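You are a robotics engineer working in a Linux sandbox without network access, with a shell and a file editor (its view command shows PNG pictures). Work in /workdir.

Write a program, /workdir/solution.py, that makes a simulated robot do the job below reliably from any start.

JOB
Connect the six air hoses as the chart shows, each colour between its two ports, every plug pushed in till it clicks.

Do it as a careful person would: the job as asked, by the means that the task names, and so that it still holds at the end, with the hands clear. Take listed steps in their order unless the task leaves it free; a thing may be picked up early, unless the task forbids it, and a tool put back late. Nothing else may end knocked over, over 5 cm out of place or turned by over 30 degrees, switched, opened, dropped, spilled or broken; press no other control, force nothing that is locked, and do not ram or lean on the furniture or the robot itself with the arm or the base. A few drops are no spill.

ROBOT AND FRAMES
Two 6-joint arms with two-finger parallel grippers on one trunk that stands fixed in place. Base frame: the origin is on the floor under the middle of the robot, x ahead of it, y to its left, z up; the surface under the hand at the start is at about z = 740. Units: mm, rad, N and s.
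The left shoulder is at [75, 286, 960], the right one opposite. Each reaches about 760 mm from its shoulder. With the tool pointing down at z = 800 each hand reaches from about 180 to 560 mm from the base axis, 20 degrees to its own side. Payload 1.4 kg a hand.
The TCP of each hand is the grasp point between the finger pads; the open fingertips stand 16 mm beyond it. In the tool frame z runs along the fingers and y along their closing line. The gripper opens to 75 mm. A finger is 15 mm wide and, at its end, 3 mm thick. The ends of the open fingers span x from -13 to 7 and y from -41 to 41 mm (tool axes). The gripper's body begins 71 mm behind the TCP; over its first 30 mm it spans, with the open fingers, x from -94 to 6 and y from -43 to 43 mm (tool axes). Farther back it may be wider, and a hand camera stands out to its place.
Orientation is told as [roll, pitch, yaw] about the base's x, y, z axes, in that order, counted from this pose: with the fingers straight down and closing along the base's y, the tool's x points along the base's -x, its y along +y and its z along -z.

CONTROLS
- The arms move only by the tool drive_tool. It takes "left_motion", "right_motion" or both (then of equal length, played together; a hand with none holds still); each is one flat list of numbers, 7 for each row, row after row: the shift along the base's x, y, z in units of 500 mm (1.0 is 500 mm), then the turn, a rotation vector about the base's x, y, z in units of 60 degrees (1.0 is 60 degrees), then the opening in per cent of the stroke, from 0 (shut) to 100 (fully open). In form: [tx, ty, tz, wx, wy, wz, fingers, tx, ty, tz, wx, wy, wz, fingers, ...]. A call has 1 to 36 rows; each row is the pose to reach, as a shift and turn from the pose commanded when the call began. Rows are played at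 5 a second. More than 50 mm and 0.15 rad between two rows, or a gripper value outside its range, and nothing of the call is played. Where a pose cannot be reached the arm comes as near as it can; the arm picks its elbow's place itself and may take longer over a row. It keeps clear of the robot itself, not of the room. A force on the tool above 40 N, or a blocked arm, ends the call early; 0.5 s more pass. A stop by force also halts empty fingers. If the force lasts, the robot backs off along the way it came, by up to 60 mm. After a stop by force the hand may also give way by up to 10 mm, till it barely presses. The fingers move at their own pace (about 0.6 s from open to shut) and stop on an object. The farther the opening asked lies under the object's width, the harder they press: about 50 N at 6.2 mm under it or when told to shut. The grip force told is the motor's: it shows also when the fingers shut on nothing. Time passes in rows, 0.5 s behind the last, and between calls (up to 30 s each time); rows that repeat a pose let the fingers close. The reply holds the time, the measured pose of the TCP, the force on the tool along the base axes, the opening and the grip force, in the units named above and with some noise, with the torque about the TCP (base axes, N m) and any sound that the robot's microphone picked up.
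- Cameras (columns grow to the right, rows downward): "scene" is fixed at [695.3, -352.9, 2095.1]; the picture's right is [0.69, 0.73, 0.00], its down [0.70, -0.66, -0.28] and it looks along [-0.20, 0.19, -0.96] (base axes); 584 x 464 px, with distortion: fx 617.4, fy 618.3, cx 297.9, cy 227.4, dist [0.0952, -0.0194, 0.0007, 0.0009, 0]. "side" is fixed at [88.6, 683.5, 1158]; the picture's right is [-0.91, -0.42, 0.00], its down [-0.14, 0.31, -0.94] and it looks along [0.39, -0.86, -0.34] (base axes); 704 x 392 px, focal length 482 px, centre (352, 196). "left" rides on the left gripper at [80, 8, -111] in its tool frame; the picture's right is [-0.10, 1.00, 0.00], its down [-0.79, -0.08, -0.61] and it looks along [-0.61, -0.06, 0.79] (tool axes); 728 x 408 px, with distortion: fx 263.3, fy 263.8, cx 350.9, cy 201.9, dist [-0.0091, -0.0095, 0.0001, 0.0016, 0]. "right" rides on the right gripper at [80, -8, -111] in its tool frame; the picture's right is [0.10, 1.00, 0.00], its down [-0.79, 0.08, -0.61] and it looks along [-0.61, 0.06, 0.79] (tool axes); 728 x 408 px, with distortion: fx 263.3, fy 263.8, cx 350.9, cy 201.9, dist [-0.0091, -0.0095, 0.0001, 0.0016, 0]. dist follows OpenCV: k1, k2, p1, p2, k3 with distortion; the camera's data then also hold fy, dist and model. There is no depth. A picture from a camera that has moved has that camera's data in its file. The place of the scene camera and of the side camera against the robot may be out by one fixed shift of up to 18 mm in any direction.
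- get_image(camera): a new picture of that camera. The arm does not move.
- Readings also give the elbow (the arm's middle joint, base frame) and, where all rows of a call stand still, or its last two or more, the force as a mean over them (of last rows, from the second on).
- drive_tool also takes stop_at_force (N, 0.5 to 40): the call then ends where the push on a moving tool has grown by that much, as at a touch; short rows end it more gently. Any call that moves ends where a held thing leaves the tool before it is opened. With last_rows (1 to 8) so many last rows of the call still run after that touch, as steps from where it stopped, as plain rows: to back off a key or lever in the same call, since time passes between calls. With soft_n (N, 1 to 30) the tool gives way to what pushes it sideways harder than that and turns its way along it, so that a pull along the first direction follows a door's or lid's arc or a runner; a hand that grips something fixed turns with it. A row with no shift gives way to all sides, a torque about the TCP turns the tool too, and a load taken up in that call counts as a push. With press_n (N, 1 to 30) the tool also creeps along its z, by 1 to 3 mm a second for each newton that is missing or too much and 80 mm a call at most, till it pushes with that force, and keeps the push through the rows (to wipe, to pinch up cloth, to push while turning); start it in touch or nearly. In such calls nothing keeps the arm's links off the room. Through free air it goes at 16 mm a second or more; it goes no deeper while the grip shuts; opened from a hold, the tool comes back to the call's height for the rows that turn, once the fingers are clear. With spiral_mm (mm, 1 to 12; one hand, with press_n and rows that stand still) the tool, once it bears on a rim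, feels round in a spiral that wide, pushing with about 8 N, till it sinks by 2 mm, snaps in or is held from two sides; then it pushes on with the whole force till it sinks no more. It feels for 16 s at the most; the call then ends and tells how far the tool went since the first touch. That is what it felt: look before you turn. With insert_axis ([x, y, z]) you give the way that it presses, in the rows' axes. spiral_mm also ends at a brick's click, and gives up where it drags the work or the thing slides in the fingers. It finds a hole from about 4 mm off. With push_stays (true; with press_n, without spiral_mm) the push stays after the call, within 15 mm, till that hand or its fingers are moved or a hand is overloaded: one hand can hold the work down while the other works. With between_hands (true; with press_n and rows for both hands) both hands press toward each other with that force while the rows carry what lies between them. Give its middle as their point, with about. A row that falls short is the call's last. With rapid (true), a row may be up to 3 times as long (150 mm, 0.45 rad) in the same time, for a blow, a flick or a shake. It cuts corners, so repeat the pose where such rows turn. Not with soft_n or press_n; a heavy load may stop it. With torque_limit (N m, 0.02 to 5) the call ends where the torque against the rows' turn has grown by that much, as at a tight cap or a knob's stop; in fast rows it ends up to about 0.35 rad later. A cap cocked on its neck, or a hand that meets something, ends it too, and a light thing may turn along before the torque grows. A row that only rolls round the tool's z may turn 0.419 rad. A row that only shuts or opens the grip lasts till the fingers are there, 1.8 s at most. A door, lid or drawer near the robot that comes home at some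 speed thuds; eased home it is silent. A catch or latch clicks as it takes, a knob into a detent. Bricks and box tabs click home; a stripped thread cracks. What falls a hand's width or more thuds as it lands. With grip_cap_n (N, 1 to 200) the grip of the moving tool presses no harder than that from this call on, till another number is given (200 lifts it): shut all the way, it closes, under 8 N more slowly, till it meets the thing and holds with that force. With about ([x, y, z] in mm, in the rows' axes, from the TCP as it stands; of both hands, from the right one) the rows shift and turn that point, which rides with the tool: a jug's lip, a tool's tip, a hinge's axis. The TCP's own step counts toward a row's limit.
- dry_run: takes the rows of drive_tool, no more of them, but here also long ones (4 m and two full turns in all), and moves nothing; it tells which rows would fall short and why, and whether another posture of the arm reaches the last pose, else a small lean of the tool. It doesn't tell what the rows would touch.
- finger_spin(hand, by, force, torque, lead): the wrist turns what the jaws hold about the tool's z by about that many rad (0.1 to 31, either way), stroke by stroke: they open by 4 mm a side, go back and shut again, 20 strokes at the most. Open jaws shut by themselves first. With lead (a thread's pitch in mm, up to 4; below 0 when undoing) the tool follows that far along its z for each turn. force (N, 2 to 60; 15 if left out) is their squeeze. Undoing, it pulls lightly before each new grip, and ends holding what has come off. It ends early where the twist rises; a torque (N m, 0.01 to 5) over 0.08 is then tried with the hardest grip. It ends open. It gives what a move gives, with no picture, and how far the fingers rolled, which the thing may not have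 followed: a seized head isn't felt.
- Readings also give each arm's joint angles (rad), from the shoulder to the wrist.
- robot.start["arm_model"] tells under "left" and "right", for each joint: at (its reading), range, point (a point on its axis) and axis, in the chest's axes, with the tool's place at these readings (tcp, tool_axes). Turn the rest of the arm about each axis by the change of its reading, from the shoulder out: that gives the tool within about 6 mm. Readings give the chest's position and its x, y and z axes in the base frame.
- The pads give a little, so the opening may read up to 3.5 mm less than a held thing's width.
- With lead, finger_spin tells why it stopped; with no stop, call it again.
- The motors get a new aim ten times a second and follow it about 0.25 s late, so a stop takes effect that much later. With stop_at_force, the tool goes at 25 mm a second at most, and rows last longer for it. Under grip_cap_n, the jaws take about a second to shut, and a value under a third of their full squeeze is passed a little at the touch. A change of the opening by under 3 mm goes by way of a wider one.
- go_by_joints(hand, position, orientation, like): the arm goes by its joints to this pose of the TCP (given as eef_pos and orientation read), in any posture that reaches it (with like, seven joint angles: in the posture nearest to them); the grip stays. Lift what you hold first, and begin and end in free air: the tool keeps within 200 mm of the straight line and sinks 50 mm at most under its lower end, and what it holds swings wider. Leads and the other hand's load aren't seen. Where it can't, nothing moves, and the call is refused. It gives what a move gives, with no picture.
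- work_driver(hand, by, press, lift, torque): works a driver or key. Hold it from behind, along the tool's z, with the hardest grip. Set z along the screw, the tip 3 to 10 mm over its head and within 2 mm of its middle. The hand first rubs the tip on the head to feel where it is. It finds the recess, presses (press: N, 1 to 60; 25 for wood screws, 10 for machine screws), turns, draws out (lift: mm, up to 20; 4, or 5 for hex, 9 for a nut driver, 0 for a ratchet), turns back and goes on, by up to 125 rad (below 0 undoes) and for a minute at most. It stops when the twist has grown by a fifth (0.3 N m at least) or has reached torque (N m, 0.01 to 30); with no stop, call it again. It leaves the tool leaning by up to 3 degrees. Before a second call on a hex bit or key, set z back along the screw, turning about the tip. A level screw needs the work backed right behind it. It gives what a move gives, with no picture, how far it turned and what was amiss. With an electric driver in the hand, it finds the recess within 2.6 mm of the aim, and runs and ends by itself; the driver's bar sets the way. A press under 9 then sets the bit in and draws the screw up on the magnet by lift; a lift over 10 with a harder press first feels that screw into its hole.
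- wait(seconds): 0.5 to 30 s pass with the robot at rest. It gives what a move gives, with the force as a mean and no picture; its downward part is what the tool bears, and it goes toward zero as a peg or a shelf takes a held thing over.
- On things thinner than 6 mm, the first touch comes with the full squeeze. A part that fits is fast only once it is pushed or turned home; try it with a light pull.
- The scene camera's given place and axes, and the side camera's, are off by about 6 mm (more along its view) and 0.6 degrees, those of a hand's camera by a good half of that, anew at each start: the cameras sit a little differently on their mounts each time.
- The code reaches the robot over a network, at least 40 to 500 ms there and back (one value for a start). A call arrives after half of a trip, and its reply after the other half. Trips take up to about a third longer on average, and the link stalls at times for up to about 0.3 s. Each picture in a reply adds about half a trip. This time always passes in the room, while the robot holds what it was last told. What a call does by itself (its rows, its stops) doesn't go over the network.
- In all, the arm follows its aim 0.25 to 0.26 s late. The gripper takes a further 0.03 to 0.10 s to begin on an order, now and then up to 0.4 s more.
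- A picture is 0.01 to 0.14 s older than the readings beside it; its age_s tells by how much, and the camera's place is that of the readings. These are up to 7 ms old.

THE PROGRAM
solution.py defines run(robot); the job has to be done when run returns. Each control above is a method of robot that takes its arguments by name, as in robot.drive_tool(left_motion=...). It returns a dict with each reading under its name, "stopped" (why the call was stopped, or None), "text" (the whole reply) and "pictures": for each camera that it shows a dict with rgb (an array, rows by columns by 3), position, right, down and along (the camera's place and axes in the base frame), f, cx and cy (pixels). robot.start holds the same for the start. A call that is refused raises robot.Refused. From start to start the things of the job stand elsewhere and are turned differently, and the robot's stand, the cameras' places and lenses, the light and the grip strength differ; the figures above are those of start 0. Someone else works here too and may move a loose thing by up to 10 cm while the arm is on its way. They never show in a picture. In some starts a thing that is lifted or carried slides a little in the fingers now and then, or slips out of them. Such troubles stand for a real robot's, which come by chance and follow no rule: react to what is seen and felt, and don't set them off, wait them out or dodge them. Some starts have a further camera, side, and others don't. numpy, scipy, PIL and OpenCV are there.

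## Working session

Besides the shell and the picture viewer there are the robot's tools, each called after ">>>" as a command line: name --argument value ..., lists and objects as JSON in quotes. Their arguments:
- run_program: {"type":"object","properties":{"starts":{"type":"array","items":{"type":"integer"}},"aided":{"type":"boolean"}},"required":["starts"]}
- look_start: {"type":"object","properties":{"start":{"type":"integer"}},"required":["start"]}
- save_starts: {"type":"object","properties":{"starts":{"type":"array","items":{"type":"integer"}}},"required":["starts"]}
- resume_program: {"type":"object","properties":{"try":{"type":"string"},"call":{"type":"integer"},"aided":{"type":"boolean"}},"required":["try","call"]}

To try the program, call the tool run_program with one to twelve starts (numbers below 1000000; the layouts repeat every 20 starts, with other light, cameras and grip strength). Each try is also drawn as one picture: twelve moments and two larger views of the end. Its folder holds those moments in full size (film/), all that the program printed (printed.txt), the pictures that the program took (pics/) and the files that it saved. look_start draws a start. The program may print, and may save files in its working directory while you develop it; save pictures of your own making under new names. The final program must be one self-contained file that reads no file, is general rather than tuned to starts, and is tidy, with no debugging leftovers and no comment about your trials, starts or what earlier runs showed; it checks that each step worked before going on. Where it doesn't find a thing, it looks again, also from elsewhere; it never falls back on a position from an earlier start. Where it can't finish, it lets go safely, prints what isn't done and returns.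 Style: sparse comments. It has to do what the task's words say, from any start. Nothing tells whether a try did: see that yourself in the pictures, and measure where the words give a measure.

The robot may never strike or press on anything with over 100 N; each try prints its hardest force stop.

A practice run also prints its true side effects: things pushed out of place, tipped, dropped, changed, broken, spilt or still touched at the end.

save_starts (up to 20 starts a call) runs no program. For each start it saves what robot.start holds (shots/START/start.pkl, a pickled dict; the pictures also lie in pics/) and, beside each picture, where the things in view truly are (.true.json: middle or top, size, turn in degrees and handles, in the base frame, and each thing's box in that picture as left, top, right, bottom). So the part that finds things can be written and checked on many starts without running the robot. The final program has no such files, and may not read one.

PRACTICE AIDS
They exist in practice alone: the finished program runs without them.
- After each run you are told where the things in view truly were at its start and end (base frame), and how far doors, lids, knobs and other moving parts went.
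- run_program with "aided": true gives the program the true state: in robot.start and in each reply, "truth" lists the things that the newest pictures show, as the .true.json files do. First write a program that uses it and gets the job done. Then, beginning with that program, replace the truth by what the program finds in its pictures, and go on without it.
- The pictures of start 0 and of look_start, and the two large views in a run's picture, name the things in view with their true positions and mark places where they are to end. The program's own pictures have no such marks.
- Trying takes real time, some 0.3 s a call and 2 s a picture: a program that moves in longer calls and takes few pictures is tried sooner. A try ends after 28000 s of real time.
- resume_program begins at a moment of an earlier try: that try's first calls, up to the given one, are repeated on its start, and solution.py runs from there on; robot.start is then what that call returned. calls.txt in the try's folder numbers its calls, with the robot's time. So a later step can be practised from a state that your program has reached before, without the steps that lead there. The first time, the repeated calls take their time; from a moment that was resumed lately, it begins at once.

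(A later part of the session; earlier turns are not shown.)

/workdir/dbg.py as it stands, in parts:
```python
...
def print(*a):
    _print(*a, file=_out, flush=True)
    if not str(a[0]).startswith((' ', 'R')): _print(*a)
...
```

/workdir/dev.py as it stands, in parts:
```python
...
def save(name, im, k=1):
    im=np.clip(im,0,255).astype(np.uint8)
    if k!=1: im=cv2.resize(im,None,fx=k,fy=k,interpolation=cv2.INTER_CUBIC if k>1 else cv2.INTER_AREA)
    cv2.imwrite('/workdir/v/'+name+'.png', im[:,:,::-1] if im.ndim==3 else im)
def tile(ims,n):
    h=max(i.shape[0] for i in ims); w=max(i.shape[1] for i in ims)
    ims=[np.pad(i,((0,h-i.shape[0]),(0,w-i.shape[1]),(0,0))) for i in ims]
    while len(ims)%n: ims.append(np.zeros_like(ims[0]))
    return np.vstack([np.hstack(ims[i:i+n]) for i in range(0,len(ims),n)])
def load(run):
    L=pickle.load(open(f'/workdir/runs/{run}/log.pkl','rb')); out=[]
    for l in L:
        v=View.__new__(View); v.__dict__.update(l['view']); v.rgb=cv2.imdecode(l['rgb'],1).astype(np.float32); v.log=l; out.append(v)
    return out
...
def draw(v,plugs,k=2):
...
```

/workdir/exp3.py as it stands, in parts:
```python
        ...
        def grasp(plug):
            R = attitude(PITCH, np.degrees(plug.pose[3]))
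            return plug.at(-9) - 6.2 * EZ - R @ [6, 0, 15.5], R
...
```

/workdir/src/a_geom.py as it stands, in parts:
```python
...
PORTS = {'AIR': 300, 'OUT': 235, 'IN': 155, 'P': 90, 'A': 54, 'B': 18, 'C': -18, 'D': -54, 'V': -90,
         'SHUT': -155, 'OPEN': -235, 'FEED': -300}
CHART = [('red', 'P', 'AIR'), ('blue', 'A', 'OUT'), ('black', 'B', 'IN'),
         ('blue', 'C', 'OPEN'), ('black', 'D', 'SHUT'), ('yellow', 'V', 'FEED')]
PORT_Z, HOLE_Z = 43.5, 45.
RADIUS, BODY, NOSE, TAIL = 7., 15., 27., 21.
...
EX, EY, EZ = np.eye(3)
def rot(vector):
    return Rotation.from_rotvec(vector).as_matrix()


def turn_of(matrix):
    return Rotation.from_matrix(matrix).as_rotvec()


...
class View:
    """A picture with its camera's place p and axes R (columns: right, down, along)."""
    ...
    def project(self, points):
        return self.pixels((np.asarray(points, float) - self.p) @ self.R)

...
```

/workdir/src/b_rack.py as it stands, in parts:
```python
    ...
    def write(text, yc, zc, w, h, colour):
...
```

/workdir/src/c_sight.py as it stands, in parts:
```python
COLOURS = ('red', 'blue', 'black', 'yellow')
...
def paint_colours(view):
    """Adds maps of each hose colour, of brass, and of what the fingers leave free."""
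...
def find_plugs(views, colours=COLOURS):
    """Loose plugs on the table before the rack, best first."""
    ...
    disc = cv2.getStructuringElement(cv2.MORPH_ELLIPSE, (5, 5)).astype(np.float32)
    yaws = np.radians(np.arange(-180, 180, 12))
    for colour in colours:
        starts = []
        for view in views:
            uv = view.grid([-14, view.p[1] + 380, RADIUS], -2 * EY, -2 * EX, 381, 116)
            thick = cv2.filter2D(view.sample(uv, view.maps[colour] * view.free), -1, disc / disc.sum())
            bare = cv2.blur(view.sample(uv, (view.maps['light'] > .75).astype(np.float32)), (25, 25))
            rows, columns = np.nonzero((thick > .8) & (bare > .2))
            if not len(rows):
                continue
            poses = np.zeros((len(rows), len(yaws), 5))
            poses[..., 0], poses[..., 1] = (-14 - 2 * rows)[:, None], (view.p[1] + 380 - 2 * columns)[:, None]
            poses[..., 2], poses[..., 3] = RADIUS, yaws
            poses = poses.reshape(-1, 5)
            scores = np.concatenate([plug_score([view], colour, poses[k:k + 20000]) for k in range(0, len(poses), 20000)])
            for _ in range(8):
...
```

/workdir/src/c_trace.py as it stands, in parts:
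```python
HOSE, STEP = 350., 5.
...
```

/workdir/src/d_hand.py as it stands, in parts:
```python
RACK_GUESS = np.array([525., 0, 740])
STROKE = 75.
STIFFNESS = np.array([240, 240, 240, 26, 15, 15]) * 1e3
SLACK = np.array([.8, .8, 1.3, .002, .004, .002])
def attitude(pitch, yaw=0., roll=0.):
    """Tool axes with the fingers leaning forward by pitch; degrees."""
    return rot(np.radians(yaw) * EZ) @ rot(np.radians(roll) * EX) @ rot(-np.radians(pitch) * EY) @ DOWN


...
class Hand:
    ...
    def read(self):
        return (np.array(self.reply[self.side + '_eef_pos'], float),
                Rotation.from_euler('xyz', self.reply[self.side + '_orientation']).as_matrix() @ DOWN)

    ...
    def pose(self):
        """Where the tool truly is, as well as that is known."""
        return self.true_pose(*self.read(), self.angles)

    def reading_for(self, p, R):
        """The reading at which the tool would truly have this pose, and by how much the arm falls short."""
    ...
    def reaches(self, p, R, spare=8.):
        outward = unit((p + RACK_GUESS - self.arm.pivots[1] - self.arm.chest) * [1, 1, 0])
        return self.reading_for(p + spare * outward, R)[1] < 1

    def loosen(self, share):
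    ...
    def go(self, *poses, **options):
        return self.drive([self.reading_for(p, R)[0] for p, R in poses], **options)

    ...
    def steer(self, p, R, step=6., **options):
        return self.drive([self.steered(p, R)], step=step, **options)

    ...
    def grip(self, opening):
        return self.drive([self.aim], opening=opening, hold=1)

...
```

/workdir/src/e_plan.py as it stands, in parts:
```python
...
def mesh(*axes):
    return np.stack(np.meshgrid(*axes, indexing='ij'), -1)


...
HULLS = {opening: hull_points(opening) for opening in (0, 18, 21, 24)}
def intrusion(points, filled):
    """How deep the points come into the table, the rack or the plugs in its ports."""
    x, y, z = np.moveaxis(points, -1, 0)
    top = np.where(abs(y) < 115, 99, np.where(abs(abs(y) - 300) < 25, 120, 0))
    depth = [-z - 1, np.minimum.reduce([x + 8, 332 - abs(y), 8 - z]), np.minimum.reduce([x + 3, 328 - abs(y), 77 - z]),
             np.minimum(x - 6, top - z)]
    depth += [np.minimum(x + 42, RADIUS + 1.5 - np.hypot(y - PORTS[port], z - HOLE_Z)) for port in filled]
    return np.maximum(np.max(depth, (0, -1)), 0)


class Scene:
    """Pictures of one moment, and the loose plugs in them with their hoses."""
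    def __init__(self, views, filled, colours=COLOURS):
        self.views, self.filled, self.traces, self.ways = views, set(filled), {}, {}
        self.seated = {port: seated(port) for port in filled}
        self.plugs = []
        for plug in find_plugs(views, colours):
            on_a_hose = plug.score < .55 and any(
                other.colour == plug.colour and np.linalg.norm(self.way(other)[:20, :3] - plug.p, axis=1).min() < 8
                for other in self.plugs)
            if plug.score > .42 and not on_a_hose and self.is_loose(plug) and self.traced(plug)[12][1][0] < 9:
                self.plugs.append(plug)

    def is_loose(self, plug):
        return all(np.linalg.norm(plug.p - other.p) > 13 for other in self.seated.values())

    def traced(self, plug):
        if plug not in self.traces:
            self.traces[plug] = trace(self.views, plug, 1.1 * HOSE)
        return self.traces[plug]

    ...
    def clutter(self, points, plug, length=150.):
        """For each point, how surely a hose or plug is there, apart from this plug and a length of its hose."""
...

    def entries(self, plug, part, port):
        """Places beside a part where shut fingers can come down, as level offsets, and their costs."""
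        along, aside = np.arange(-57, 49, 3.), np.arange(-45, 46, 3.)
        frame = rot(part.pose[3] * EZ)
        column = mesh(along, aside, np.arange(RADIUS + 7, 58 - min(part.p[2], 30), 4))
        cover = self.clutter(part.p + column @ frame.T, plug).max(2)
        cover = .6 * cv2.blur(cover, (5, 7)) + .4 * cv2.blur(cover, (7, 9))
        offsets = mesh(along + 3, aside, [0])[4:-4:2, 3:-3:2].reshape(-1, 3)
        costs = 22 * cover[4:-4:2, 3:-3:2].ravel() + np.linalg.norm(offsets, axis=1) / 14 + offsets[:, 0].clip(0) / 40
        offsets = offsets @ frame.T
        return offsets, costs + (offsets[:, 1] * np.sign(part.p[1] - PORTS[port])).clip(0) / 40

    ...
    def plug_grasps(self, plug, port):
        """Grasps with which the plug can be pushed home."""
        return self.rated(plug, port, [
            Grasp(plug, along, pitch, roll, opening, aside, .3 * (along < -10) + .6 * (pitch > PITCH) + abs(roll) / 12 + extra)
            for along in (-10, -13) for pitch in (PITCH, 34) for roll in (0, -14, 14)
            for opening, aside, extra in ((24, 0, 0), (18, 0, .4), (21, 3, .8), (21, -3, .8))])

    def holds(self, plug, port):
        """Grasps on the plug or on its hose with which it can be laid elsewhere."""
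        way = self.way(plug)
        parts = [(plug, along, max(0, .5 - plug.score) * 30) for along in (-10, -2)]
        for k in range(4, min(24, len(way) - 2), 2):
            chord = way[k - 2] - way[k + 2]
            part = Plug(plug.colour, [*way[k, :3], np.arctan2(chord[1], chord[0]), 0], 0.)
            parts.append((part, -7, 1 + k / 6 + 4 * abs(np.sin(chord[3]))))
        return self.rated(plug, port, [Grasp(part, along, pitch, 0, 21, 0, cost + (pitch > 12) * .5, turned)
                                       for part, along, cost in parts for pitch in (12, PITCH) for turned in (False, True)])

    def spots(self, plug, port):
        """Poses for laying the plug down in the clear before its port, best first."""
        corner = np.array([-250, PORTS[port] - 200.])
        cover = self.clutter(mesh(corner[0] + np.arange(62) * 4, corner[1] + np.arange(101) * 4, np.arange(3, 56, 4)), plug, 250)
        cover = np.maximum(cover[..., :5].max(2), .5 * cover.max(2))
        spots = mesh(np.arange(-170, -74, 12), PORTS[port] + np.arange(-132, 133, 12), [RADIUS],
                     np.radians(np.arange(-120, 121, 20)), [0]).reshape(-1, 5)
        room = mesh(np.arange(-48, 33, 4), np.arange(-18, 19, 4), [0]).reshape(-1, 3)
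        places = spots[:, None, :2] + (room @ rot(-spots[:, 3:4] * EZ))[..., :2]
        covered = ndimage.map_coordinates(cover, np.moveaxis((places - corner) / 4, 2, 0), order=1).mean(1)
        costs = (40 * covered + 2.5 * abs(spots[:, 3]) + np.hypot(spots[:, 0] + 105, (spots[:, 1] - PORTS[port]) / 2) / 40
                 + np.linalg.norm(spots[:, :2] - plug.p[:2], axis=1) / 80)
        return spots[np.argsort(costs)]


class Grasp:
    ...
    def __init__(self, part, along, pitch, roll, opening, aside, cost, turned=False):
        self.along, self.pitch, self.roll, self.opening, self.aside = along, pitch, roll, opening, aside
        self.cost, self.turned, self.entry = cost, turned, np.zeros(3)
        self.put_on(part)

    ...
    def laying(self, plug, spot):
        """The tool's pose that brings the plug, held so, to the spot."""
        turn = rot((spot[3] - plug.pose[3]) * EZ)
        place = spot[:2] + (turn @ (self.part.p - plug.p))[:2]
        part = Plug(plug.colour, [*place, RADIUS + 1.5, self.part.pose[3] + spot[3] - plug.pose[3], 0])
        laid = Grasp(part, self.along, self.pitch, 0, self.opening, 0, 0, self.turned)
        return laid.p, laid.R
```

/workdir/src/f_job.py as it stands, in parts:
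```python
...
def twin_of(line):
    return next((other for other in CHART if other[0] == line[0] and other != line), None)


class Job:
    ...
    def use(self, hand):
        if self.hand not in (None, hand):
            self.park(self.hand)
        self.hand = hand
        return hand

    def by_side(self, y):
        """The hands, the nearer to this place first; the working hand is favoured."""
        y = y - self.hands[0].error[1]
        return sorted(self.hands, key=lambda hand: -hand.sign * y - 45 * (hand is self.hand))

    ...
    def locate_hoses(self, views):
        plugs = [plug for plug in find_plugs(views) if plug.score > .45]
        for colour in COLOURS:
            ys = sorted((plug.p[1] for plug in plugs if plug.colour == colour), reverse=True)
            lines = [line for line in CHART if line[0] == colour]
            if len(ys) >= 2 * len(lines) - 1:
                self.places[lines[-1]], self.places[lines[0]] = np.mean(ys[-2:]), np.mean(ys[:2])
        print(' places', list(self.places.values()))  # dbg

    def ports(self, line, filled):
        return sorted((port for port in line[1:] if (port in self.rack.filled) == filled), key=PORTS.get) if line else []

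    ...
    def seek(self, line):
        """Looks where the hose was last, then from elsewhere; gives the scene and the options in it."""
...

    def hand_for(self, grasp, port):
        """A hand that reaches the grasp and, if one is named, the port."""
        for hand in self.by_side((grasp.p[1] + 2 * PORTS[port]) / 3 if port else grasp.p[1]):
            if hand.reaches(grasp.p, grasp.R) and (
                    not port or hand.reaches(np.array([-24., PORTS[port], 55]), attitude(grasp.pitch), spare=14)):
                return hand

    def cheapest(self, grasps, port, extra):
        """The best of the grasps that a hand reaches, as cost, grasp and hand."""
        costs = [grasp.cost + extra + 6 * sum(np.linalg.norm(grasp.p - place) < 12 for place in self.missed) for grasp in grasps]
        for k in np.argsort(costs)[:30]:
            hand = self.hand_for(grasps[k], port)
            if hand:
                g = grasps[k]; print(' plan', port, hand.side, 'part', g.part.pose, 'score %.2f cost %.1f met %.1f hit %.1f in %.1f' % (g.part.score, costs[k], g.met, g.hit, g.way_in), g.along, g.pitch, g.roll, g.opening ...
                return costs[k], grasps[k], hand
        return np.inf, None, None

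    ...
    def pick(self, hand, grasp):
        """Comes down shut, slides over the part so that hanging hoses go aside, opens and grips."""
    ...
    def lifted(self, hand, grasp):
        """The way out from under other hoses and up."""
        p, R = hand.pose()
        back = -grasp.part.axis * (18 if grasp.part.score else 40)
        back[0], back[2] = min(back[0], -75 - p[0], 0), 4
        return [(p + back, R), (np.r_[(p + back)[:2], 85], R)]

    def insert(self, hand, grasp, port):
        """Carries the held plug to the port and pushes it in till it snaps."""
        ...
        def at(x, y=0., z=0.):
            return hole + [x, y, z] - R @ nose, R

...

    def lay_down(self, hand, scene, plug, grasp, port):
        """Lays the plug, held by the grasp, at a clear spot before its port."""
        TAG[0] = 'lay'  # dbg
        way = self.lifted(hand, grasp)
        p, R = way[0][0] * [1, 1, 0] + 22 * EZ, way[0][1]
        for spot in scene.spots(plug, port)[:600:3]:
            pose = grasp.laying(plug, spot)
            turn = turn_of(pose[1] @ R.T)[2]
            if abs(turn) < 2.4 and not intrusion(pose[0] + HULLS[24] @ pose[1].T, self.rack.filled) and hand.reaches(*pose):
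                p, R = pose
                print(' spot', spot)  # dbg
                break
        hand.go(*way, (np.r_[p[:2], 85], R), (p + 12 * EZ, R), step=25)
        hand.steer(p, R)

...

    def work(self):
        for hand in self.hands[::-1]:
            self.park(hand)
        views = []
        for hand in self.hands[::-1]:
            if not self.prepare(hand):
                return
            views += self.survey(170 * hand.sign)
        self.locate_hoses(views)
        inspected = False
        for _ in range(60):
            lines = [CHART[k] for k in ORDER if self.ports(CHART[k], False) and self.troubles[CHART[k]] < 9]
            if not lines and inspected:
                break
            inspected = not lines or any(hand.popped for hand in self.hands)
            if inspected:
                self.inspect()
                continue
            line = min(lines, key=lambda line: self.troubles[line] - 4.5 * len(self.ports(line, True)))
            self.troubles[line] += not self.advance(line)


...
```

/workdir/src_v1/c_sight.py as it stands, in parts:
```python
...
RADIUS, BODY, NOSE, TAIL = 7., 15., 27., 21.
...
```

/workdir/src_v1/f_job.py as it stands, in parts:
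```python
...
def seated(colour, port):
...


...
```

```bash
cd /workdir && cat > m25.py <<'EOF'
import sys,re,glob,numpy as np
exec(open('src/a_geom.py').read())
for f in sorted(glob.glob('runs/00[67]_start*/debug.txt')):
    filled=set(); pend=None; out=[]; mate=None
    for l in open(f):
        if l.startswith(' mate') and pend and '[' in l:
            v=[float(a) for a in l[l.index('[')+1:l.index(']')].split()]
            mate=(float(l.split()[1]),v)
        if l.startswith('R '):
            w=l.split()
            if pend and mate:
                line=next(c for c in CHART if pend in c); other=line[1] if line[2]==pend else line[2]
                out.append('%s(%.0f,%+.0f,%.0f|%.2f)'%(pend,mate[1][0],(mate[1][1]-PORTS[pend])*np.sign(PORTS[other]-PORTS[pend]),np.degrees(mate[1][3])*np.sign(PORTS[other]-PORTS[pend]),mate[0]))
            pend=None; mate=None
            if w[1]=='bare': filled.discard(w[2])
            elif ' in ' in l:
                filled.add(w[1]); line=next(c for c in CHART if w[1] in c)
                if len(filled&set(line))==1: pend=w[1]
    print(f[5:-10],' '.join(out))
EOF
python m25.py
```

```text
006_start0 AIR(-63,+115,29|0.23) B(-39,+58,40|0.33) V(-171,+208,74|0.27) C(-129,-170,-29|0.36) D(-53,+163,-327|0.25)
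006_start1 AIR(-22,+48,-6|0.21) FEED(3,-20,338|0.41) OPEN(-18,-33,315|0.16) A(-128,+153,57|0.21) IN(-95,+153,46|0.18) SHUT(-78,+129,34|2.71)
006_start14 AIR(-35,+79,11|0.20) OUT(-84,+131,40|0.36) B(-37,+70,6|0.19) FEED(-47,+114,23|0.33) OPEN(-85,+135,40|0.18) SHUT(-55,+83,17|0.36)
006_start4 AIR(-29,+52,-6|0.22) OUT(-39,+97,17|0.22) B(-54,+107,23|0.24) FEED(-18,+47,-6|0.24) C(-40,+98,-344|0.48) D(-1,-366,-57|0.64)
006_start5 AIR(-31,+71,6|0.23) B(-66,+114,29|0.21) FEED(-62,+114,29|0.32) C(-62,+112,-332|0.29) D(-108,+144,52|0.27) A(-20,+193,29|0.33)
006_start9 A(-89,+144,40|0.38) B(-125,+124,46|0.18) FEED(-30,+50,-6|0.23) C(-56,+109,-332|0.37) SHUT(-35,+83,11|0.37) AIR(-29,+70,6|0.24)
007_start0 AIR(-62,+113,29|0.18) FEED(-57,+92,22|0.23) OPEN(-68,+240,39|0.13) D(-145,+136,-93|0.42) OUT(-142,+248,59|0.23) C(-43,-254,-39|0.49) IN(-106,+288,61|0.14)
007_start1 AIR(-30,+51,-6|0.20) A(-131,+154,60|0.17) OPEN(-20,-33,-49|0.23) D(-31,+45,-7|0.17) B(-36,-212,-40|0.18) FEED(-34,-25,-66|0.46) V(-27,+161,-7|0.18)
007_start11 AIR(-50,+93,21|0.19) OUT(-39,+92,15|0.18) FEED(-83,+128,38|0.26) C(-81,+140,33|0.19) SHUT(-112,+166,56|0.49) IN(-155,+174,70|0.15)
007_start14 AIR(-30,+71,5|0.16) OUT(-86,+131,40|0.28) IN(-64,+128,33|0.16) OPEN(-89,+138,44|0.13) D(-81,+173,45|0.28) FEED(-55,+112,25|0.27)
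007_start6 AIR(-29,+51,-6|0.26) IN(-132,+152,62|0.27) FEED(-43,+77,14|0.31) OPEN(-141,+266,78|0.11) SHUT(-54,+84,21|0.26) OUT(-94,+139,44|0.20)
007_start7 OUT(-104,+109,38|0.17) B(-76,+129,36|0.28) FEED(-30,+53,-3|0.24) C(-55,+100,23|0.24) P(-68,+113,32|0.19) SHUT(-36,+78,9|0.28)
007_start8 AIR(-23,-55,1|0.20) A(-122,+143,49|0.13) IN(-48,+105,22|0.36) FEED(-24,+48,-6|0.22) C(-84,+124,39|0.14) SHUT(-42,+85,14|0.24)
007_start9 AIR(-54,+92,23|0.23) OUT(-80,+127,37|0.37) B(-68,+117,32|0.19) FEED(-30,+54,-3|0.20) C(-61,+109,26|0.14) SHUT(-43,+83,13|0.25)
```

```bash
cd /workdir && cp -r src src_v2 && python - <<'EOF'
import re
def sub(f, a, b):
    s=open(f).read(); assert s.count(a)==1,(f,a,s.count(a)); open(f,'w').write(s.replace(a,b))
# sight: only the stretch of table before the rack
sub('src/c_sight.py', "rows, columns = np.nonzero((thick > .8) & (bare > .2))",
    "rows, columns = np.nonzero((thick > .8) & (bare > .2) & (abs(view.p[1] + 380 - 2 * np.arange(381)) < 500))")
# hand: camera against the trunk
sub('src/d_hand.py', """        return self.reading_for(p + spare * outward, R)[1] < 1
""", """        (aim, axes), short = self.reading_for(p + spare * outward, R)
        camera = aim - spare * outward + CAMERA_BACK @ axes.T
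        return short < 1 and ((camera[:, 0] > TRUNK_X) | (abs(camera[:, 1]) > 280)).all()
""")
sub('src/d_hand.py', "STROKE = 75.\n", "STROKE, TRUNK_X = 75., 168.\nCAMERA_BACK = np.array([[104, -35, -111], [104, 35, -111]])\n")
# plan
sub('src/e_plan.py', """    depth += [np.minimum(x + 42, RADIUS + 1.5 - np.hypot(y - PORTS[port], z - HOLE_Z)) for port in filled]
""", """    stub = np.interp(x, [-66, -43, -37], [0, 2, 8])
    depth += [np.minimum(stub, RADIUS + 1.5 - np.hypot(y - PORTS[port], z - HOLE_Z)) for port in filled]
""")
sub('src/e_plan.py', """        self.plugs = []
        for plug in find_plugs(views, colours):
            on_a_hose = plug.score < .55 and any(
                other.colour == plug.colour and np.linalg.norm(self.way(other)[:20, :3] - plug.p, axis=1).min() < 8
                for other in self.plugs)
            if plug.score > .42 and not on_a_hose and self.is_loose(plug) and self.traced(plug)[12][1][0] < 9:
                self.plugs.append(plug)
""", """        found = [plug for plug in find_plugs(views, colours)
                 if plug.score > .42 and self.is_loose(plug) and self.traced(plug)[12][1][0] < 9]
        self.plugs = [plug for plug in found if plug.score > .6 or not any(
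            self.lies_on(plug, other) and (other.score > plug.score or not self.lies_on(other, plug)) for other in found)]

    def lies_on(self, plug, other):
        \"\"\"Whether what looks like a plug is only a piece of the other plug or of its hose.\"\"\"
        way = self.way(other)[:24]
        along = abs(np.cos(way[:, 3] - plug.pose[3])) > .85
        return plug.colour == other.colour and (along & (np.linalg.norm(way[:, :3] - plug.p, axis=1) < 8)).any()
""")
sub('src/e_plan.py', """        column = mesh(along, aside, np.arange(RADIUS + 7, 58 - min(part.p[2], 30), 4))
        cover = self.clutter(part.p + column @ frame.T, plug).max(2)
        cover = .6""", """        cover = self.cover(plug, part, along, aside)
        cover = .6""")
sub('src/e_plan.py', """    def entries(self, plug, part, port):
        \"\"\"Places beside a part where shut fingers can come down, as level offsets, and their costs.\"\"\"
        along, aside = np.arange(-57, 49, 3.), np.arange(-45, 46, 3.)
        frame = rot(part.pose[3] * EZ)
""", """    def cover(self, plug, part, along, aside):
        \"\"\"A map round the part of what lies or hangs higher than it.\"\"\"
        column = mesh(along, aside, np.arange(RADIUS + 7, 58 - min(part.p[2], 30), 4))
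        return self.clutter(part.p + column @ rot(-part.pose[3] * EZ), plug).max(2)

    def way_out(self, plug, grasp):
        \"\"\"The level shift that draws the gripped part out from under other hoses and off the rack.\"\"\"
        part, along, aside = grasp.part, np.arange(-87, 49, 3.), np.arange(-60, 61, 3.)
        cover = cv2.blur(self.cover(plug, part, along, aside), (9, 19))[9:-9, 4:-4].ravel()
        shifts = mesh(along - 18, aside, [0])[9:-9, 4:-4].reshape(-1, 3)
        costs = 45 * cover + np.linalg.norm(shifts + (18 if part.score else 45) * EX, axis=1) / 14
        shifts = shifts @ rot(-part.pose[3] * EZ)
        x = grasp.p[0] + shifts[:, 0]
        costs += (x + 75).clip(0) / 2 + (-210 - x).clip(0) / 10 + (-shifts @ grasp.entry).clip(0) / 150
        return shifts[costs.argmin()]

    def entries(self, plug, part, port):
        \"\"\"Places beside a part where shut fingers can come down, as level offsets, and their costs.\"\"\"
        along, aside = np.arange(-57, 49, 3.), np.arange(-45, 46, 3.)
""")
sub('src/e_plan.py', "        offsets = offsets @ frame.T\n", "        offsets = offsets @ rot(-part.pose[3] * EZ)\n")
sub('src/e_plan.py', """            parts.append((part, -7, 1 + k / 6 + 4 * abs(np.sin(chord[3]))))
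""", """            parts.append((part, -7, 1 + k / 6 + 4 * abs(np.sin(chord[3])) + max(0, part.p[2] - 22) / 2))
""")
sub('src/e_plan.py', """        corner = np.array([-250, PORTS[port] - 200.])
        cover = self.clutter(mesh(corner[0] + np.arange(62) * 4, corner[1] + np.arange(101) * 4, np.arange(3, 56, 4)), plug, 250)
""", """        low, high = np.sort([PORTS[port], plug.p[1]]) + [-100, 100]
        corner = np.array([-250, low - 60])
        cover = self.clutter(mesh(np.arange(-250, 0, 4), np.arange(low - 60, high + 60, 4), np.arange(3, 56, 4)), plug, 250)
""")
sub('src/e_plan.py', "PORTS[port] + np.arange(-132, 133, 12), [RADIUS],\n                     np.radians", "np.arange(low, high, 12), [RADIUS], np.radians")
sub('src/e_plan.py', """np.hypot(spots[:, 0] + 105, (spots[:, 1] - PORTS[port]) / 2) / 40
                 + np.linalg.norm(spots[:, :2] - plug.p[:2], axis=1) / 80)""", """np.hypot(spots[:, 0] + 105, spots[:, 1] - PORTS[port]) / 45
                 + np.linalg.norm(spots[:, :2] - plug.p[:2], axis=1) / 160)""")
sub('src/e_plan.py', "self.cost, self.turned, self.entry = cost, turned, np.zeros(3)", "self.cost, self.turned = cost, turned\n        self.entry = self.exit = np.zeros(3)")
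EOF
sed -n '/def spots/,/return spots/p' src/e_plan.py
```

```text
    def spots(self, plug, port):
        """Poses for laying the plug down in the clear before its port, best first."""
        low, high = np.sort([PORTS[port], plug.p[1]]) + [-100, 100]
        corner = np.array([-250, low - 60])
        cover = self.clutter(mesh(np.arange(-250, 0, 4), np.arange(low - 60, high + 60, 4), np.arange(3, 56, 4)), plug, 250)
        cover = np.maximum(cover[..., :5].max(2), .5 * cover.max(2))
        spots = mesh(np.arange(-170, -74, 12), np.arange(low, high, 12), [RADIUS], np.radians(np.arange(-120, 121, 20)), [0]).reshape(-1, 5)
        room = mesh(np.arange(-48, 33, 4), np.arange(-18, 19, 4), [0]).reshape(-1, 3)
        places = spots[:, None, :2] + (room @ rot(-spots[:, 3:4] * EZ))[..., :2]
        covered = ndimage.map_coordinates(cover, np.moveaxis((places - corner) / 4, 2, 0), order=1).mean(1)
        costs = (40 * covered + 2.5 * abs(spots[:, 3]) + np.hypot(spots[:, 0] + 105, spots[:, 1] - PORTS[port]) / 45
                 + np.linalg.norm(spots[:, :2] - plug.p[:2], axis=1) / 160)
        return spots[np.argsort(costs)]
```

```bash
cd /workdir && python - <<'EOF'
def sub(f, a, b):
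    s=open(f).read(); assert s.count(a)==1,(f,a,s.count(a)); open(f,'w').write(s.replace(a,b))
sub('src/e_plan.py', """np.arange(low, high, 12), [RADIUS], np.radians(np.arange(-120, 121, 20)), [0]).reshape(-1, 5)""",
"""np.arange(low, high, 12), [RADIUS],
                     np.radians(np.arange(-120, 121, 20)), [0]).reshape(-1, 5)""")
f='src/f_job.py'
sub(f, """        plugs = [plug for plug in find_plugs(views) if plug.score > .45]
        for colour in COLOURS:
            ys = sorted((plug.p[1] for plug in plugs if plug.colour == colour), reverse=True)
            lines = [line for line in CHART if line[0] == colour]
""", """        plugs = Scene(views, []).plugs
        for colour in COLOURS:
            lines = [line for line in CHART if line[0] == colour]
            ys = sorted([plug.p[1] for plug in plugs if plug.colour == colour][:2 * len(lines)], reverse=True)
""")
sub(f, """    def hand_for(self, grasp, port):
        \"\"\"A hand that reaches the grasp and, if one is named, the port.\"\"\"
        for hand in self.by_side((grasp.p[1] + 2 * PORTS[port]) / 3 if port else grasp.p[1]):
            if hand.reaches(grasp.p, grasp.R) and (
                    not port or hand.reaches(np.array([-24., PORTS[port], 55]), attitude(grasp.pitch), spare=14)):
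                return hand

    def cheapest(self, grasps, port, extra):
""", """    def hand_for(self, grasp, port, connect):
        \"\"\"A hand that reaches the grasp and, if it is to connect, the port.\"\"\"
        for hand in self.by_side((grasp.p[1] + 2 * PORTS[port]) / 3):
            if hand.reaches(grasp.p, grasp.R) and (
                    not connect or hand.reaches(np.array([-24., PORTS[port], 55]), attitude(grasp.pitch), spare=14)):
                return hand

    def cheapest(self, grasps, port, connect, extra):
""")
sub(f, "        for k in np.argsort(costs)[:30]:\n            hand = self.hand_for(grasps[k], port)", "        for k in np.argsort(costs):\n            hand = self.hand_for(grasps[k], port, connect)")
sub(f, "print(' plan', port, hand.side,", "print(' plan', port, connect, hand.side,")
sub(f, """        back = -grasp.part.axis * (18 if grasp.part.score else 40)
        back[0], back[2] = min(back[0], -75 - p[0], 0), 4
        return [(p + back, R), (np.r_[(p + back)[:2], 85], R)]
""", """        p = p + grasp.exit + 4 * EZ
        return [(p, R), (np.r_[p[:2], 85], R)]
""")
s=open(f).read()
a=s.index("    def lay_down("); b=s.index("    def work(")
s=s[:a]+'''    def lay_down(self, hand, scene, plug, grasp, port, line):
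        """Lays the plug, held by the grasp, at a clear spot before its port, as far as its hose lets it go."""
        TAG[0] = 'lay'  # dbg
        way = self.lifted(hand, grasp)
        p, R = way[0][0] * [1, 1, 0] + 22 * EZ, way[0][1]
        anchors = [seated(name).at(-TAIL) for name in self.ports(line, True)]
        leash = HOSE - 60 - np.linalg.norm(grasp.part.p - plug.p)
        for spot in scene.spots(plug, port)[::3]:
            pose = grasp.laying(plug, spot)
            if (abs(turn_of(pose[1] @ R.T)[2]) < 2.4 and all(np.linalg.norm(pose[0] - anchor) < leash for anchor in anchors)
                    and not intrusion(pose[0] + HULLS[24] @ pose[1].T, self.rack.filled) and hand.reaches(*pose)):
                p, R = pose
                print(' spot', spot)  # dbg
                break
        if hand.go(*way, (np.r_[p[:2], 85], R), (p + 12 * EZ, R), step=25, stop_at_force=14):
            hand.steer(p, R)
        else:
            self.lower(hand)

    def lower(self, hand):
        p, R = hand.pose()
        hand.go((np.r_[min(p[0], -80), p[1:]], R), (np.r_[min(p[0], -80), p[1], min(p[2], 30)], R), stop_at_force=10)

    def let_go(self, hand, opening):
        """Opens, draws back, and shuts on the air to make sure that nothing came along."""
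        for opening in (opening, 55, STROKE):
            hand.grip(opening)
            p, R = hand.pose()
            hand.go((p - 45 * R[:, 2], R), (np.r_[min(p[0] - 40, -90), p[1], 140], R), step=30)
            hand.grip(0)
            if hand.width < 1.5:
                return
            print('R still held', hand.width)  # dbg
            self.lower(hand)
        hand.grip(STROKE)

    def plan(self, scene, options, line):
        """The cheapest next step, as cost, grasp, hand, plug, port and whether it connects or only moves the plug."""
        crowded = len(self.ports(twin_of(line), False)) == 2 and abs(self.places[line] - self.places[twin_of(line)]) < 220
        plans = []
        for connect in (True, False):
            for plug, port in options:
                bias = abs(plug.p[1] - PORTS[port]) / 60 - 4 * plug.score - 4 * (crowded and port == line[2])
                grasps, extra = ((scene.plug_grasps(plug, port), max(0, .45 - plug.score) * 60) if connect else
                                 (scene.holds(plug, port), 6 + 3 * self.moves[line]))
                plans.append((bias, *self.cheapest(grasps, port, connect, extra), plug, port, connect))
            if min(plan[1] for plan in plans) < 7:
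                break
        return min(plans, key=lambda plan: plan[0] + plan[1])[1:]

    def advance(self, line):
        """Tries to connect one more plug of the line's hose, or to lay it clear for that."""
        scene, options = self.seek(line)
        if not options:
            print('R unseen', line)  # dbg
            return False
        cost, grasp, hand, plug, port, connect = self.plan(scene, options, line)
        if not hand or cost > 6 and not self.ports(line, True) and not self.troubles[line]:
            print('R later', line, 'cost %.1f' % cost)  # dbg
            return False
        self.before[line[0]] = scene.plugs
        grasp.exit = scene.way_out(plug, grasp)
        print(' exit', grasp.exit)  # dbg
        place, on_plug, opening = grasp.p, grasp.part is plug, 23
        held = self.pick(self.use(hand), grasp)
        if held and connect and self.insert(hand, grasp, port):
            self.rack.filled.add(port)
            self.places[line] = (3 * PORTS[port] + sum(PORTS[name] for name in line[1:])) / 5
        else:
            self.missed.append(place)
            if held and hand.width > 3.2:
                if connect:
                    grasp.exit = -35 * EX
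                self.lay_down(hand, scene, grasp.part if on_plug else plug, grasp, port, line)
                self.places[line] = (hand.pose()[0][1] + self.places[line]) / 2
                self.moves[line] += not connect
                opening = 42
        self.let_go(hand, opening)
        print('R', port, hand.side[0], 'cost %.1f' % cost, 'connect' if connect else 'move', '' if held else 'MISSED', 'in' if port in self.rack.filled else 'FAILED' if connect else '', 't=%.0f' % hand.reply['clock'], 'POP' * hand.popped)  # dbg
        return port in self.rack.filled

'''+s[b:]
open(f,'w').write(s)
EOF
cat m21.py
```

```text
from dev import *
# offline planning on logged survey pairs
for run,i,line,port in (('006_start14',31,CHART[1],'A'),('006_start14',53,CHART[2],'IN'),('006_start14',83,CHART[3],'C'),('006_start0',37,CHART[2],'IN'),('006_start0',79,CHART[3],'OPEN'),('006_start0',93,CHART[4],'SHUT'),('006_start5',77,CHART[4],'SHUT'),('006_start1',51,CHART[5],'V'),('006_start4',17,CHART[0],'P')):
    V=load(run); vs=[paint_colours(v) for v in V[i:i+2]]; t=time.time()
    sc=Scene(vs,vs[0].log['filled'],[line[0]]); t1=time.time()-t
    other=[p for p in line[1:] if p!=port][0]
    d,plug=sc.mate(other,[]); t2=time.time()-t
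    print(run,i,[np.r_[p.pose,p.score] for p in sc.plugs]); print('  mate %.2f'%d,plug and plug.pose,plug and plug.score, [('%.2f'%link_cost(sc.traced(sc.seated[other]),p)[0],link_cost(sc.traced(sc.seated[other]),p)[1]*5) for p in sc.plugs])
    if plug is None: continue
    for G in (sc.plug_grasps(plug,port),sc.holds(plug,port)):
        g=G[0]; print('   part', g.part.pose, 'cost %.1f met %.1f hit %.1f in %.1f' % (g.cost, g.met, g.hit, g.way_in), g.along, g.pitch, g.roll, g.opening, g.aside, g.turned, 'entry', g.entry)
    t3=time.time()-t
    sp=sc.spots(plug,port); print('   spot',sp[0],g.laying(plug,sp[0])[0],'times %.1f %.1f %.1f %.1f'%(t1,t2,t3,time.time()-t))
```

```bash
cd /workdir && cat > m21.py <<'EOF'
from dev import *
# offline planning on logged surveys
ims=[]
for run,i,line,port in (('007_start0',32,CHART[1],'OUT'),('007_start0',95,CHART[4],'SHUT'),('007_start0',107,CHART[4],'SHUT'),('007_start1',32,CHART[1],'A'),('007_start1',127,CHART[2],'IN'),('007_start11',23,CHART[0],'P'),('007_start8',41,CHART[1],'OUT'),('007_start8',59,CHART[2],'B'),('007_start9',23,CHART[0],'P')):
    V=load(run); vs=[paint_colours(v) for v in V[i:i+4]]; t=time.time()
    sc=Scene(vs,vs[0].log['filled'],[line[0]]); t1=time.time()-t
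    other=[p for p in line[1:] if p!=port][0]
    if other in sc.filled: d,plug=sc.mate(other,[])
    else: d,plug=0,max(sc.plugs,key=lambda p:p.p[1])
    print(run,i,[np.r_[p.pose,p.score] for p in sc.plugs]); print('  mate %.2f'%d,plug and plug.pose,plug and plug.score)
    if plug is None: continue
    im=draw(vs[0],[plug],1)
    for G in (sc.plug_grasps(plug,port),sc.holds(plug,port)):
        g=G[0]; ex=sc.way_out(plug,g); print('   part', g.part.pose, 'cost %.1f met %.1f hit %.1f in %.1f' % (g.cost, g.met, g.hit, g.way_in), g.along, g.pitch, g.roll, g.opening, g.aside, g.turned, 'entry', g.entry,'exit',ex)
        u=np.array([728,408])-vs[0].project([g.part.p,g.part.p+ex]); cv2.arrowedLine(im,tuple(u[0].astype(int).tolist()),tuple(u[1].astype(int).tolist()),(255,255,255),1)
    ims.append(im[70:,104:624])
    t3=time.time()-t
    sp=sc.spots(plug,port); print('   spot',sp[0],g.laying(plug,sp[0])[0],'times %.1f %.1f %.1f'%(t1,t3,time.time()-t))
save('a',tile(ims,3))
EOF
python m21.py
```

```text
bash:  3607 Killed                     python m21.py
```

View /workdir/v/a.png

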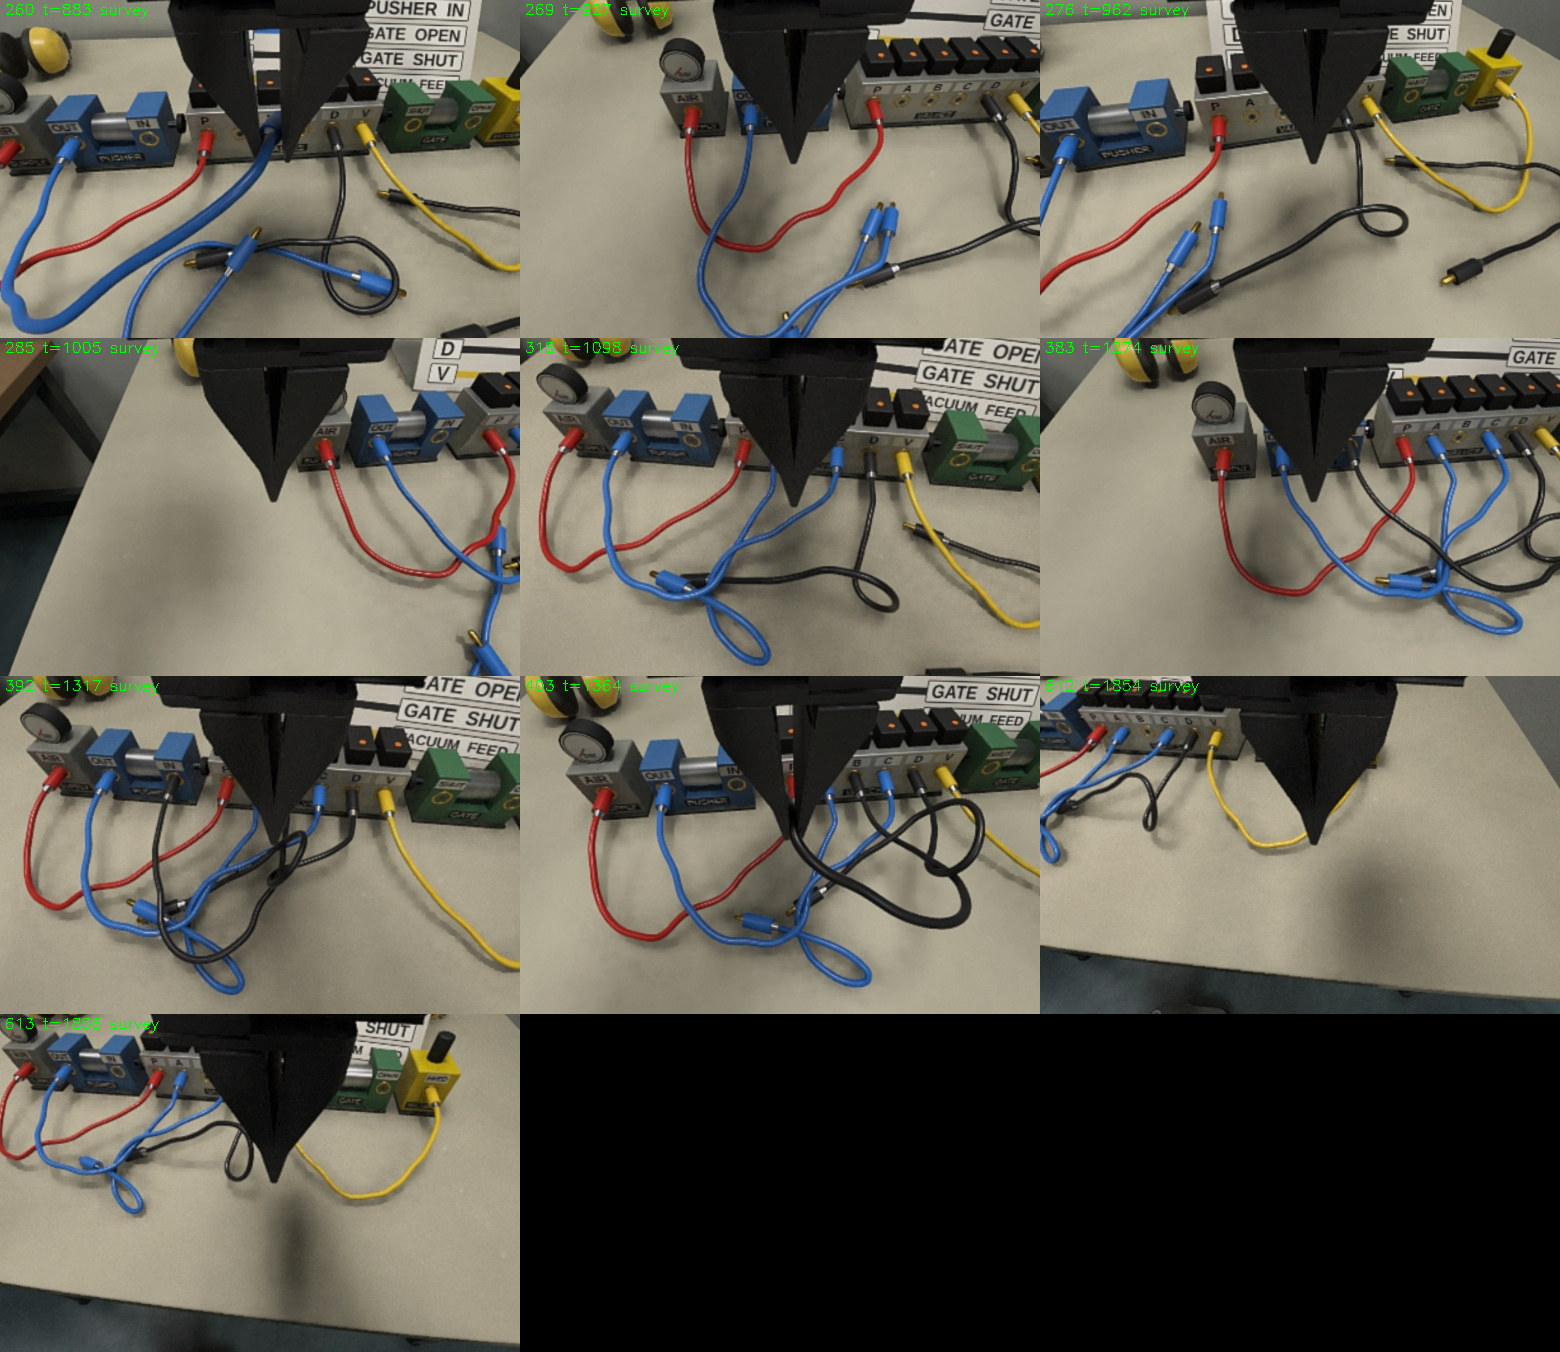

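```bash
cd /workdir && python - <<'EOF'
s=open('dev.py').read()
s=s.replace("""def load(run):""","""class Lazy(View):
    def __getattr__(s,k):
        if k!='rgb': raise AttributeError(k)
        s.rgb=cv2.imdecode(s.log['rgb'],1).astype(np.float32); return s.rgb
def load(run):""").replace("v=View.__new__(View); v.__dict__.update(l['view']); v.rgb=cv2.imdecode(l['rgb'],1).astype(np.float32); v.log=l","v=Lazy.__new__(Lazy); v.__dict__.update(l['view']); v.log=l")
open('dev.py','w').write(s)
EOF
free -m | head -2; /usr/bin/time -v python m21.py 2>&1 | grep -v "^\s[A-Z][a-z]* [a-zA-Z(]" ; true
```

```text
               total        used        free      shared  buff/cache   available
Mem:            3984         274        3797          13          72        3709
bash: line 108: /usr/bin/time: No such file or directory
```

```bash
cd /workdir && python m21.py
```

```text
007_start0 32 [array([-150.14,   60.58,   20.65,   -0.08,    0.02,    0.76]), array([-84.49,  -6.55,   8.08,  -0.65,  -0.07,   0.74]), array([-115.39,  -53.47,    8.53,   -0.56,   -0.02,    0.72]), array([-133.6 ,  142.03,    8.12,   -0.  ,   -0.06,    0.61])]
  mate 0.00 [-133.6   142.03    8.12   -0.     -0.06] 0.6133426711934185
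   part [-133.6   142.03    8.12   -0.     -0.06] cost 5.2 met 1.5 hit 0.0 in 1.4 -13 28.0 14 21 -3 False entry [ -6. -12.   0.] exit [-33.01 -20.99   0.  ]
   part [-174.56  142.04    7.     -0.      0.  ] cost 1.7 met 0.0 hit 0.0 in 0.0 -7 12 0 21 0 True entry [0. 0. 0.] exit [-39.     0.01   0.  ]
   spot [-86.   222.03   7.     0.     0.  ] [-122.61  222.03   18.71] times 2.1 2.4 2.4
007_start0 95 [array([-173.32, -136.61,    8.15,    1.01,   -0.01,    0.79]), array([-130.2 , -137.46,    9.34,    1.28,   -0.07,    0.55]), array([-25.13, -26.86,   7.  ,   0.68,   0.  ,   0.5 ])]
  mate 0.76 [-221.12 -285.78    7.      4.86    0.  ] 0.198382302125295
   part [-221.12 -285.78    7.      4.86    0.  ] cost 1.2 met 1.2 hit 0.0 in 0.0 -10 28.0 0 24 0 False entry [0. 0. 0.] exit [ 3.21 18.7   0.  ]
   part [-223.55 -238.68    7.     -1.68    0.  ] cost 2.2 met 0.0 hit 0.0 in 0.0 -7 12 0 21 0 False entry [0. 0. 0.] exit [13.66 43.81  0.  ]
   spot [ -86.   -181.78    7.      0.      0.  ] [-137.14 -175.96   18.71] times 1.4 2.1 2.1
007_start0 107 [array([-26.67, -25.58,   7.  ,   0.66,   0.  ,   0.55]), array([-130.25, -139.31,    7.  ,    1.34,    0.  ,    0.53]), array([-167.98,  -98.58,    7.  ,   -1.25,    0.  ,    0.44])]
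  mate 0.74 [-153.43 -247.73    9.29    4.88   -0.32] 0.1910871952079063
   part [-153.43 -247.73    9.29    4.88   -0.32] cost 13.2 met 11.9 hit 0.0 in -0.0 -13 34 0 18 0 False entry [0. 0. 0.] exit [1.98 6.41 0.  ]
   part [-137.66 -150.95    7.     -1.75    0.  ] cost 21.0 met 16.1 hit 0.0 in 0.7 -7 12 0 21 0 True entry [ 5.91 -1.04  0.  ] exit [15.81  3.3   0.  ]
   spot [ -86.   -179.73    7.      0.      0.  ] [-174.82 -149.88   18.71] times 2.0 2.6 2.7
007_start1 32 [array([-60.27, -20.83,   7.  ,  -0.31,   0.  ,   0.76]), array([-85.11, -53.19,  19.55,  -1.1 ,   0.06,   0.76]), array([-142.6 ,  208.17,    7.  ,    0.15,    0.  ,    0.71]), array([-133.25,  138.88,    7.  ,    0.12,    0.  ,    0.63])]
  mate 0.00 [-142.6   208.17    7.      0.15    0.  ] 0.7082497080000534
   part [-142.6   208.17    7.      0.15    0.  ] cost 11.2 met 10.0 hit 0.0 in 0.7 -10 28.0 0 18 0 False entry [5.93 0.91 0.  ] exit [ 0.91 -5.93  0.  ]
   part [-183.13  201.99    7.      0.15    0.  ] cost 1.7 met 0.0 hit 0.0 in 0.0 -7 12 0 21 0 False entry [0. 0. 0.] exit [-26.24  -7.04   0.  ]
   spot [-86.  62.   7.   0.   0.] [-131.35   62.     18.71] times 1.7 2.0 2.1
007_start1 127 [array([ -36.45, -193.69,    7.  ,   -0.69,    0.  ,    0.61])]
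  mate 0.18 [ -36.45 -193.69    7.     -0.69    0.  ] 0.6064313628067736
   part [ -36.45 -193.69    7.     -0.69    0.  ] cost 2.6 met 2.0 hit 0.0 in 0.0 -10 34 0 24 0 False entry [0. 0. 0.] exit [-28.47   7.91   0.  ]
   part [ -36.45 -193.69    7.     -0.69    0.  ] cost 10.5 met 2.7 hit 1.8 in 0.0 -10 28.0 0 21 0 False entry [0. 0. 0.] exit [-30.38   5.59   0.  ]
   spot [-86.   174.31   7.     0.     0.  ] [-97.98 174.31  18.8 ] times 0.6 1.7 1.8
007_start11 23 [array([-49.87, 207.23,   7.  ,  -0.36,   0.  ,   0.78])]
  mate 0.19 [-49.87 207.23   7.    -0.36   0.  ] 0.7844204224683345
   part [-49.87 207.23   7.    -0.36   0.  ] cost 16.4 met 10.8 hit 0.6 in 0.7 -10 34 -14 21 3 False entry [2.14 5.61 0.  ] exit [-14.68  12.02   0.  ]
   part [-116.61  231.21    7.     -0.36    0.  ] cost 15.1 met 12.0 hit 0.0 in 0.0 -7 28.0 0 21 0 False entry [0. 0. 0.] exit [-42.04  16.04   0.  ]
   spot [-98. 134.   7.   0.   0.] [-177.88  132.61   18.8 ] times 0.4 1.0 1.1
007_start8 41 [array([-123.85,  -94.91,    7.  ,   -0.33,    0.  ,    0.78]), array([-103.9 ,  -27.68,    7.  ,   -0.32,    0.  ,    0.74]), array([-122.38,  196.82,    8.36,    0.85,   -0.06,    0.64])]
  mate 0.13 [-122.38  196.82    8.36    0.85   -0.06] 0.6369970329239443
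   part [-122.38  196.82    8.36    0.85   -0.06] cost 7.6 met 5.6 hit 0.0 in 0.6 -10 34 0 21 -3 False entry [3.95 4.51 0.  ] exit [ 4.51 -3.95  0.  ]
   part [-159.77  148.86    9.64    0.99    0.  ] cost 2.3 met 0.0 hit 0.0 in -0.0 -7 12 0 21 0 True entry [0. 0. 0.] exit [-12.11 -45.86   0.  ]
   spot [-146.    240.82    7.      0.      0.  ] [-202.41  237.95   18.71] times 1.3 1.9 1.9
007_start8 59 [array([-126.69, -146.27,    7.  ,   -0.11,    0.  ,    0.75]), array([-128.07, -216.02,    7.  ,   -0.11,    0.  ,    0.74]), array([-47.8 ,  50.16,   7.  ,  -0.38,   0.  ,   0.51])]
  mate 0.36 [-47.8   50.16   7.    -0.38   0.  ] 0.5105743856918611
   part [-47.8   50.16   7.    -0.38   0.  ] cost 10.1 met 5.7 hit 0.3 in 1.3 -10 28.0 -14 21 -3 False entry [ -6.67 -16.72   0.  ] exit [-23.39 -10.05   0.  ]
   part [-85.88  65.34   7.    -0.38   0.  ] cost 4.0 met 1.0 hit 0.0 in 0.9 -7 28.0 0 21 0 False entry [ -4.44 -11.15   0.  ] exit [-47.36   2.73   0.  ]
   spot [-98.  14.   7.   0.   0.] [-147.98   14.     18.8 ] times 1.2 1.8 1.9
007_start9 23 [array([-54.44, 207.99,   7.  ,  -0.41,   0.  ,   0.76])]
  mate 0.23 [-54.44 207.99   7.    -0.41   0.  ] 0.7622791887652675
   part [-54.44 207.99   7.    -0.41   0.  ] cost 0.5 met 0.5 hit 0.0 in 0.0 -10 28.0 0 24 0 False entry [0. 0. 0.] exit [-13.75   5.99   0.  ]
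   part [-54.44 207.99   7.    -0.41   0.  ] cost 0.0 met 0.0 hit 0.0 in 0.0 -10 12 0 21 0 False entry [0. 0. 0.] exit [-13.75   5.99   0.  ]
   spot [-158.  122.    7.    0.    0.] [-165.35  122.     18.71] times 0.4 1.0 1.0
```

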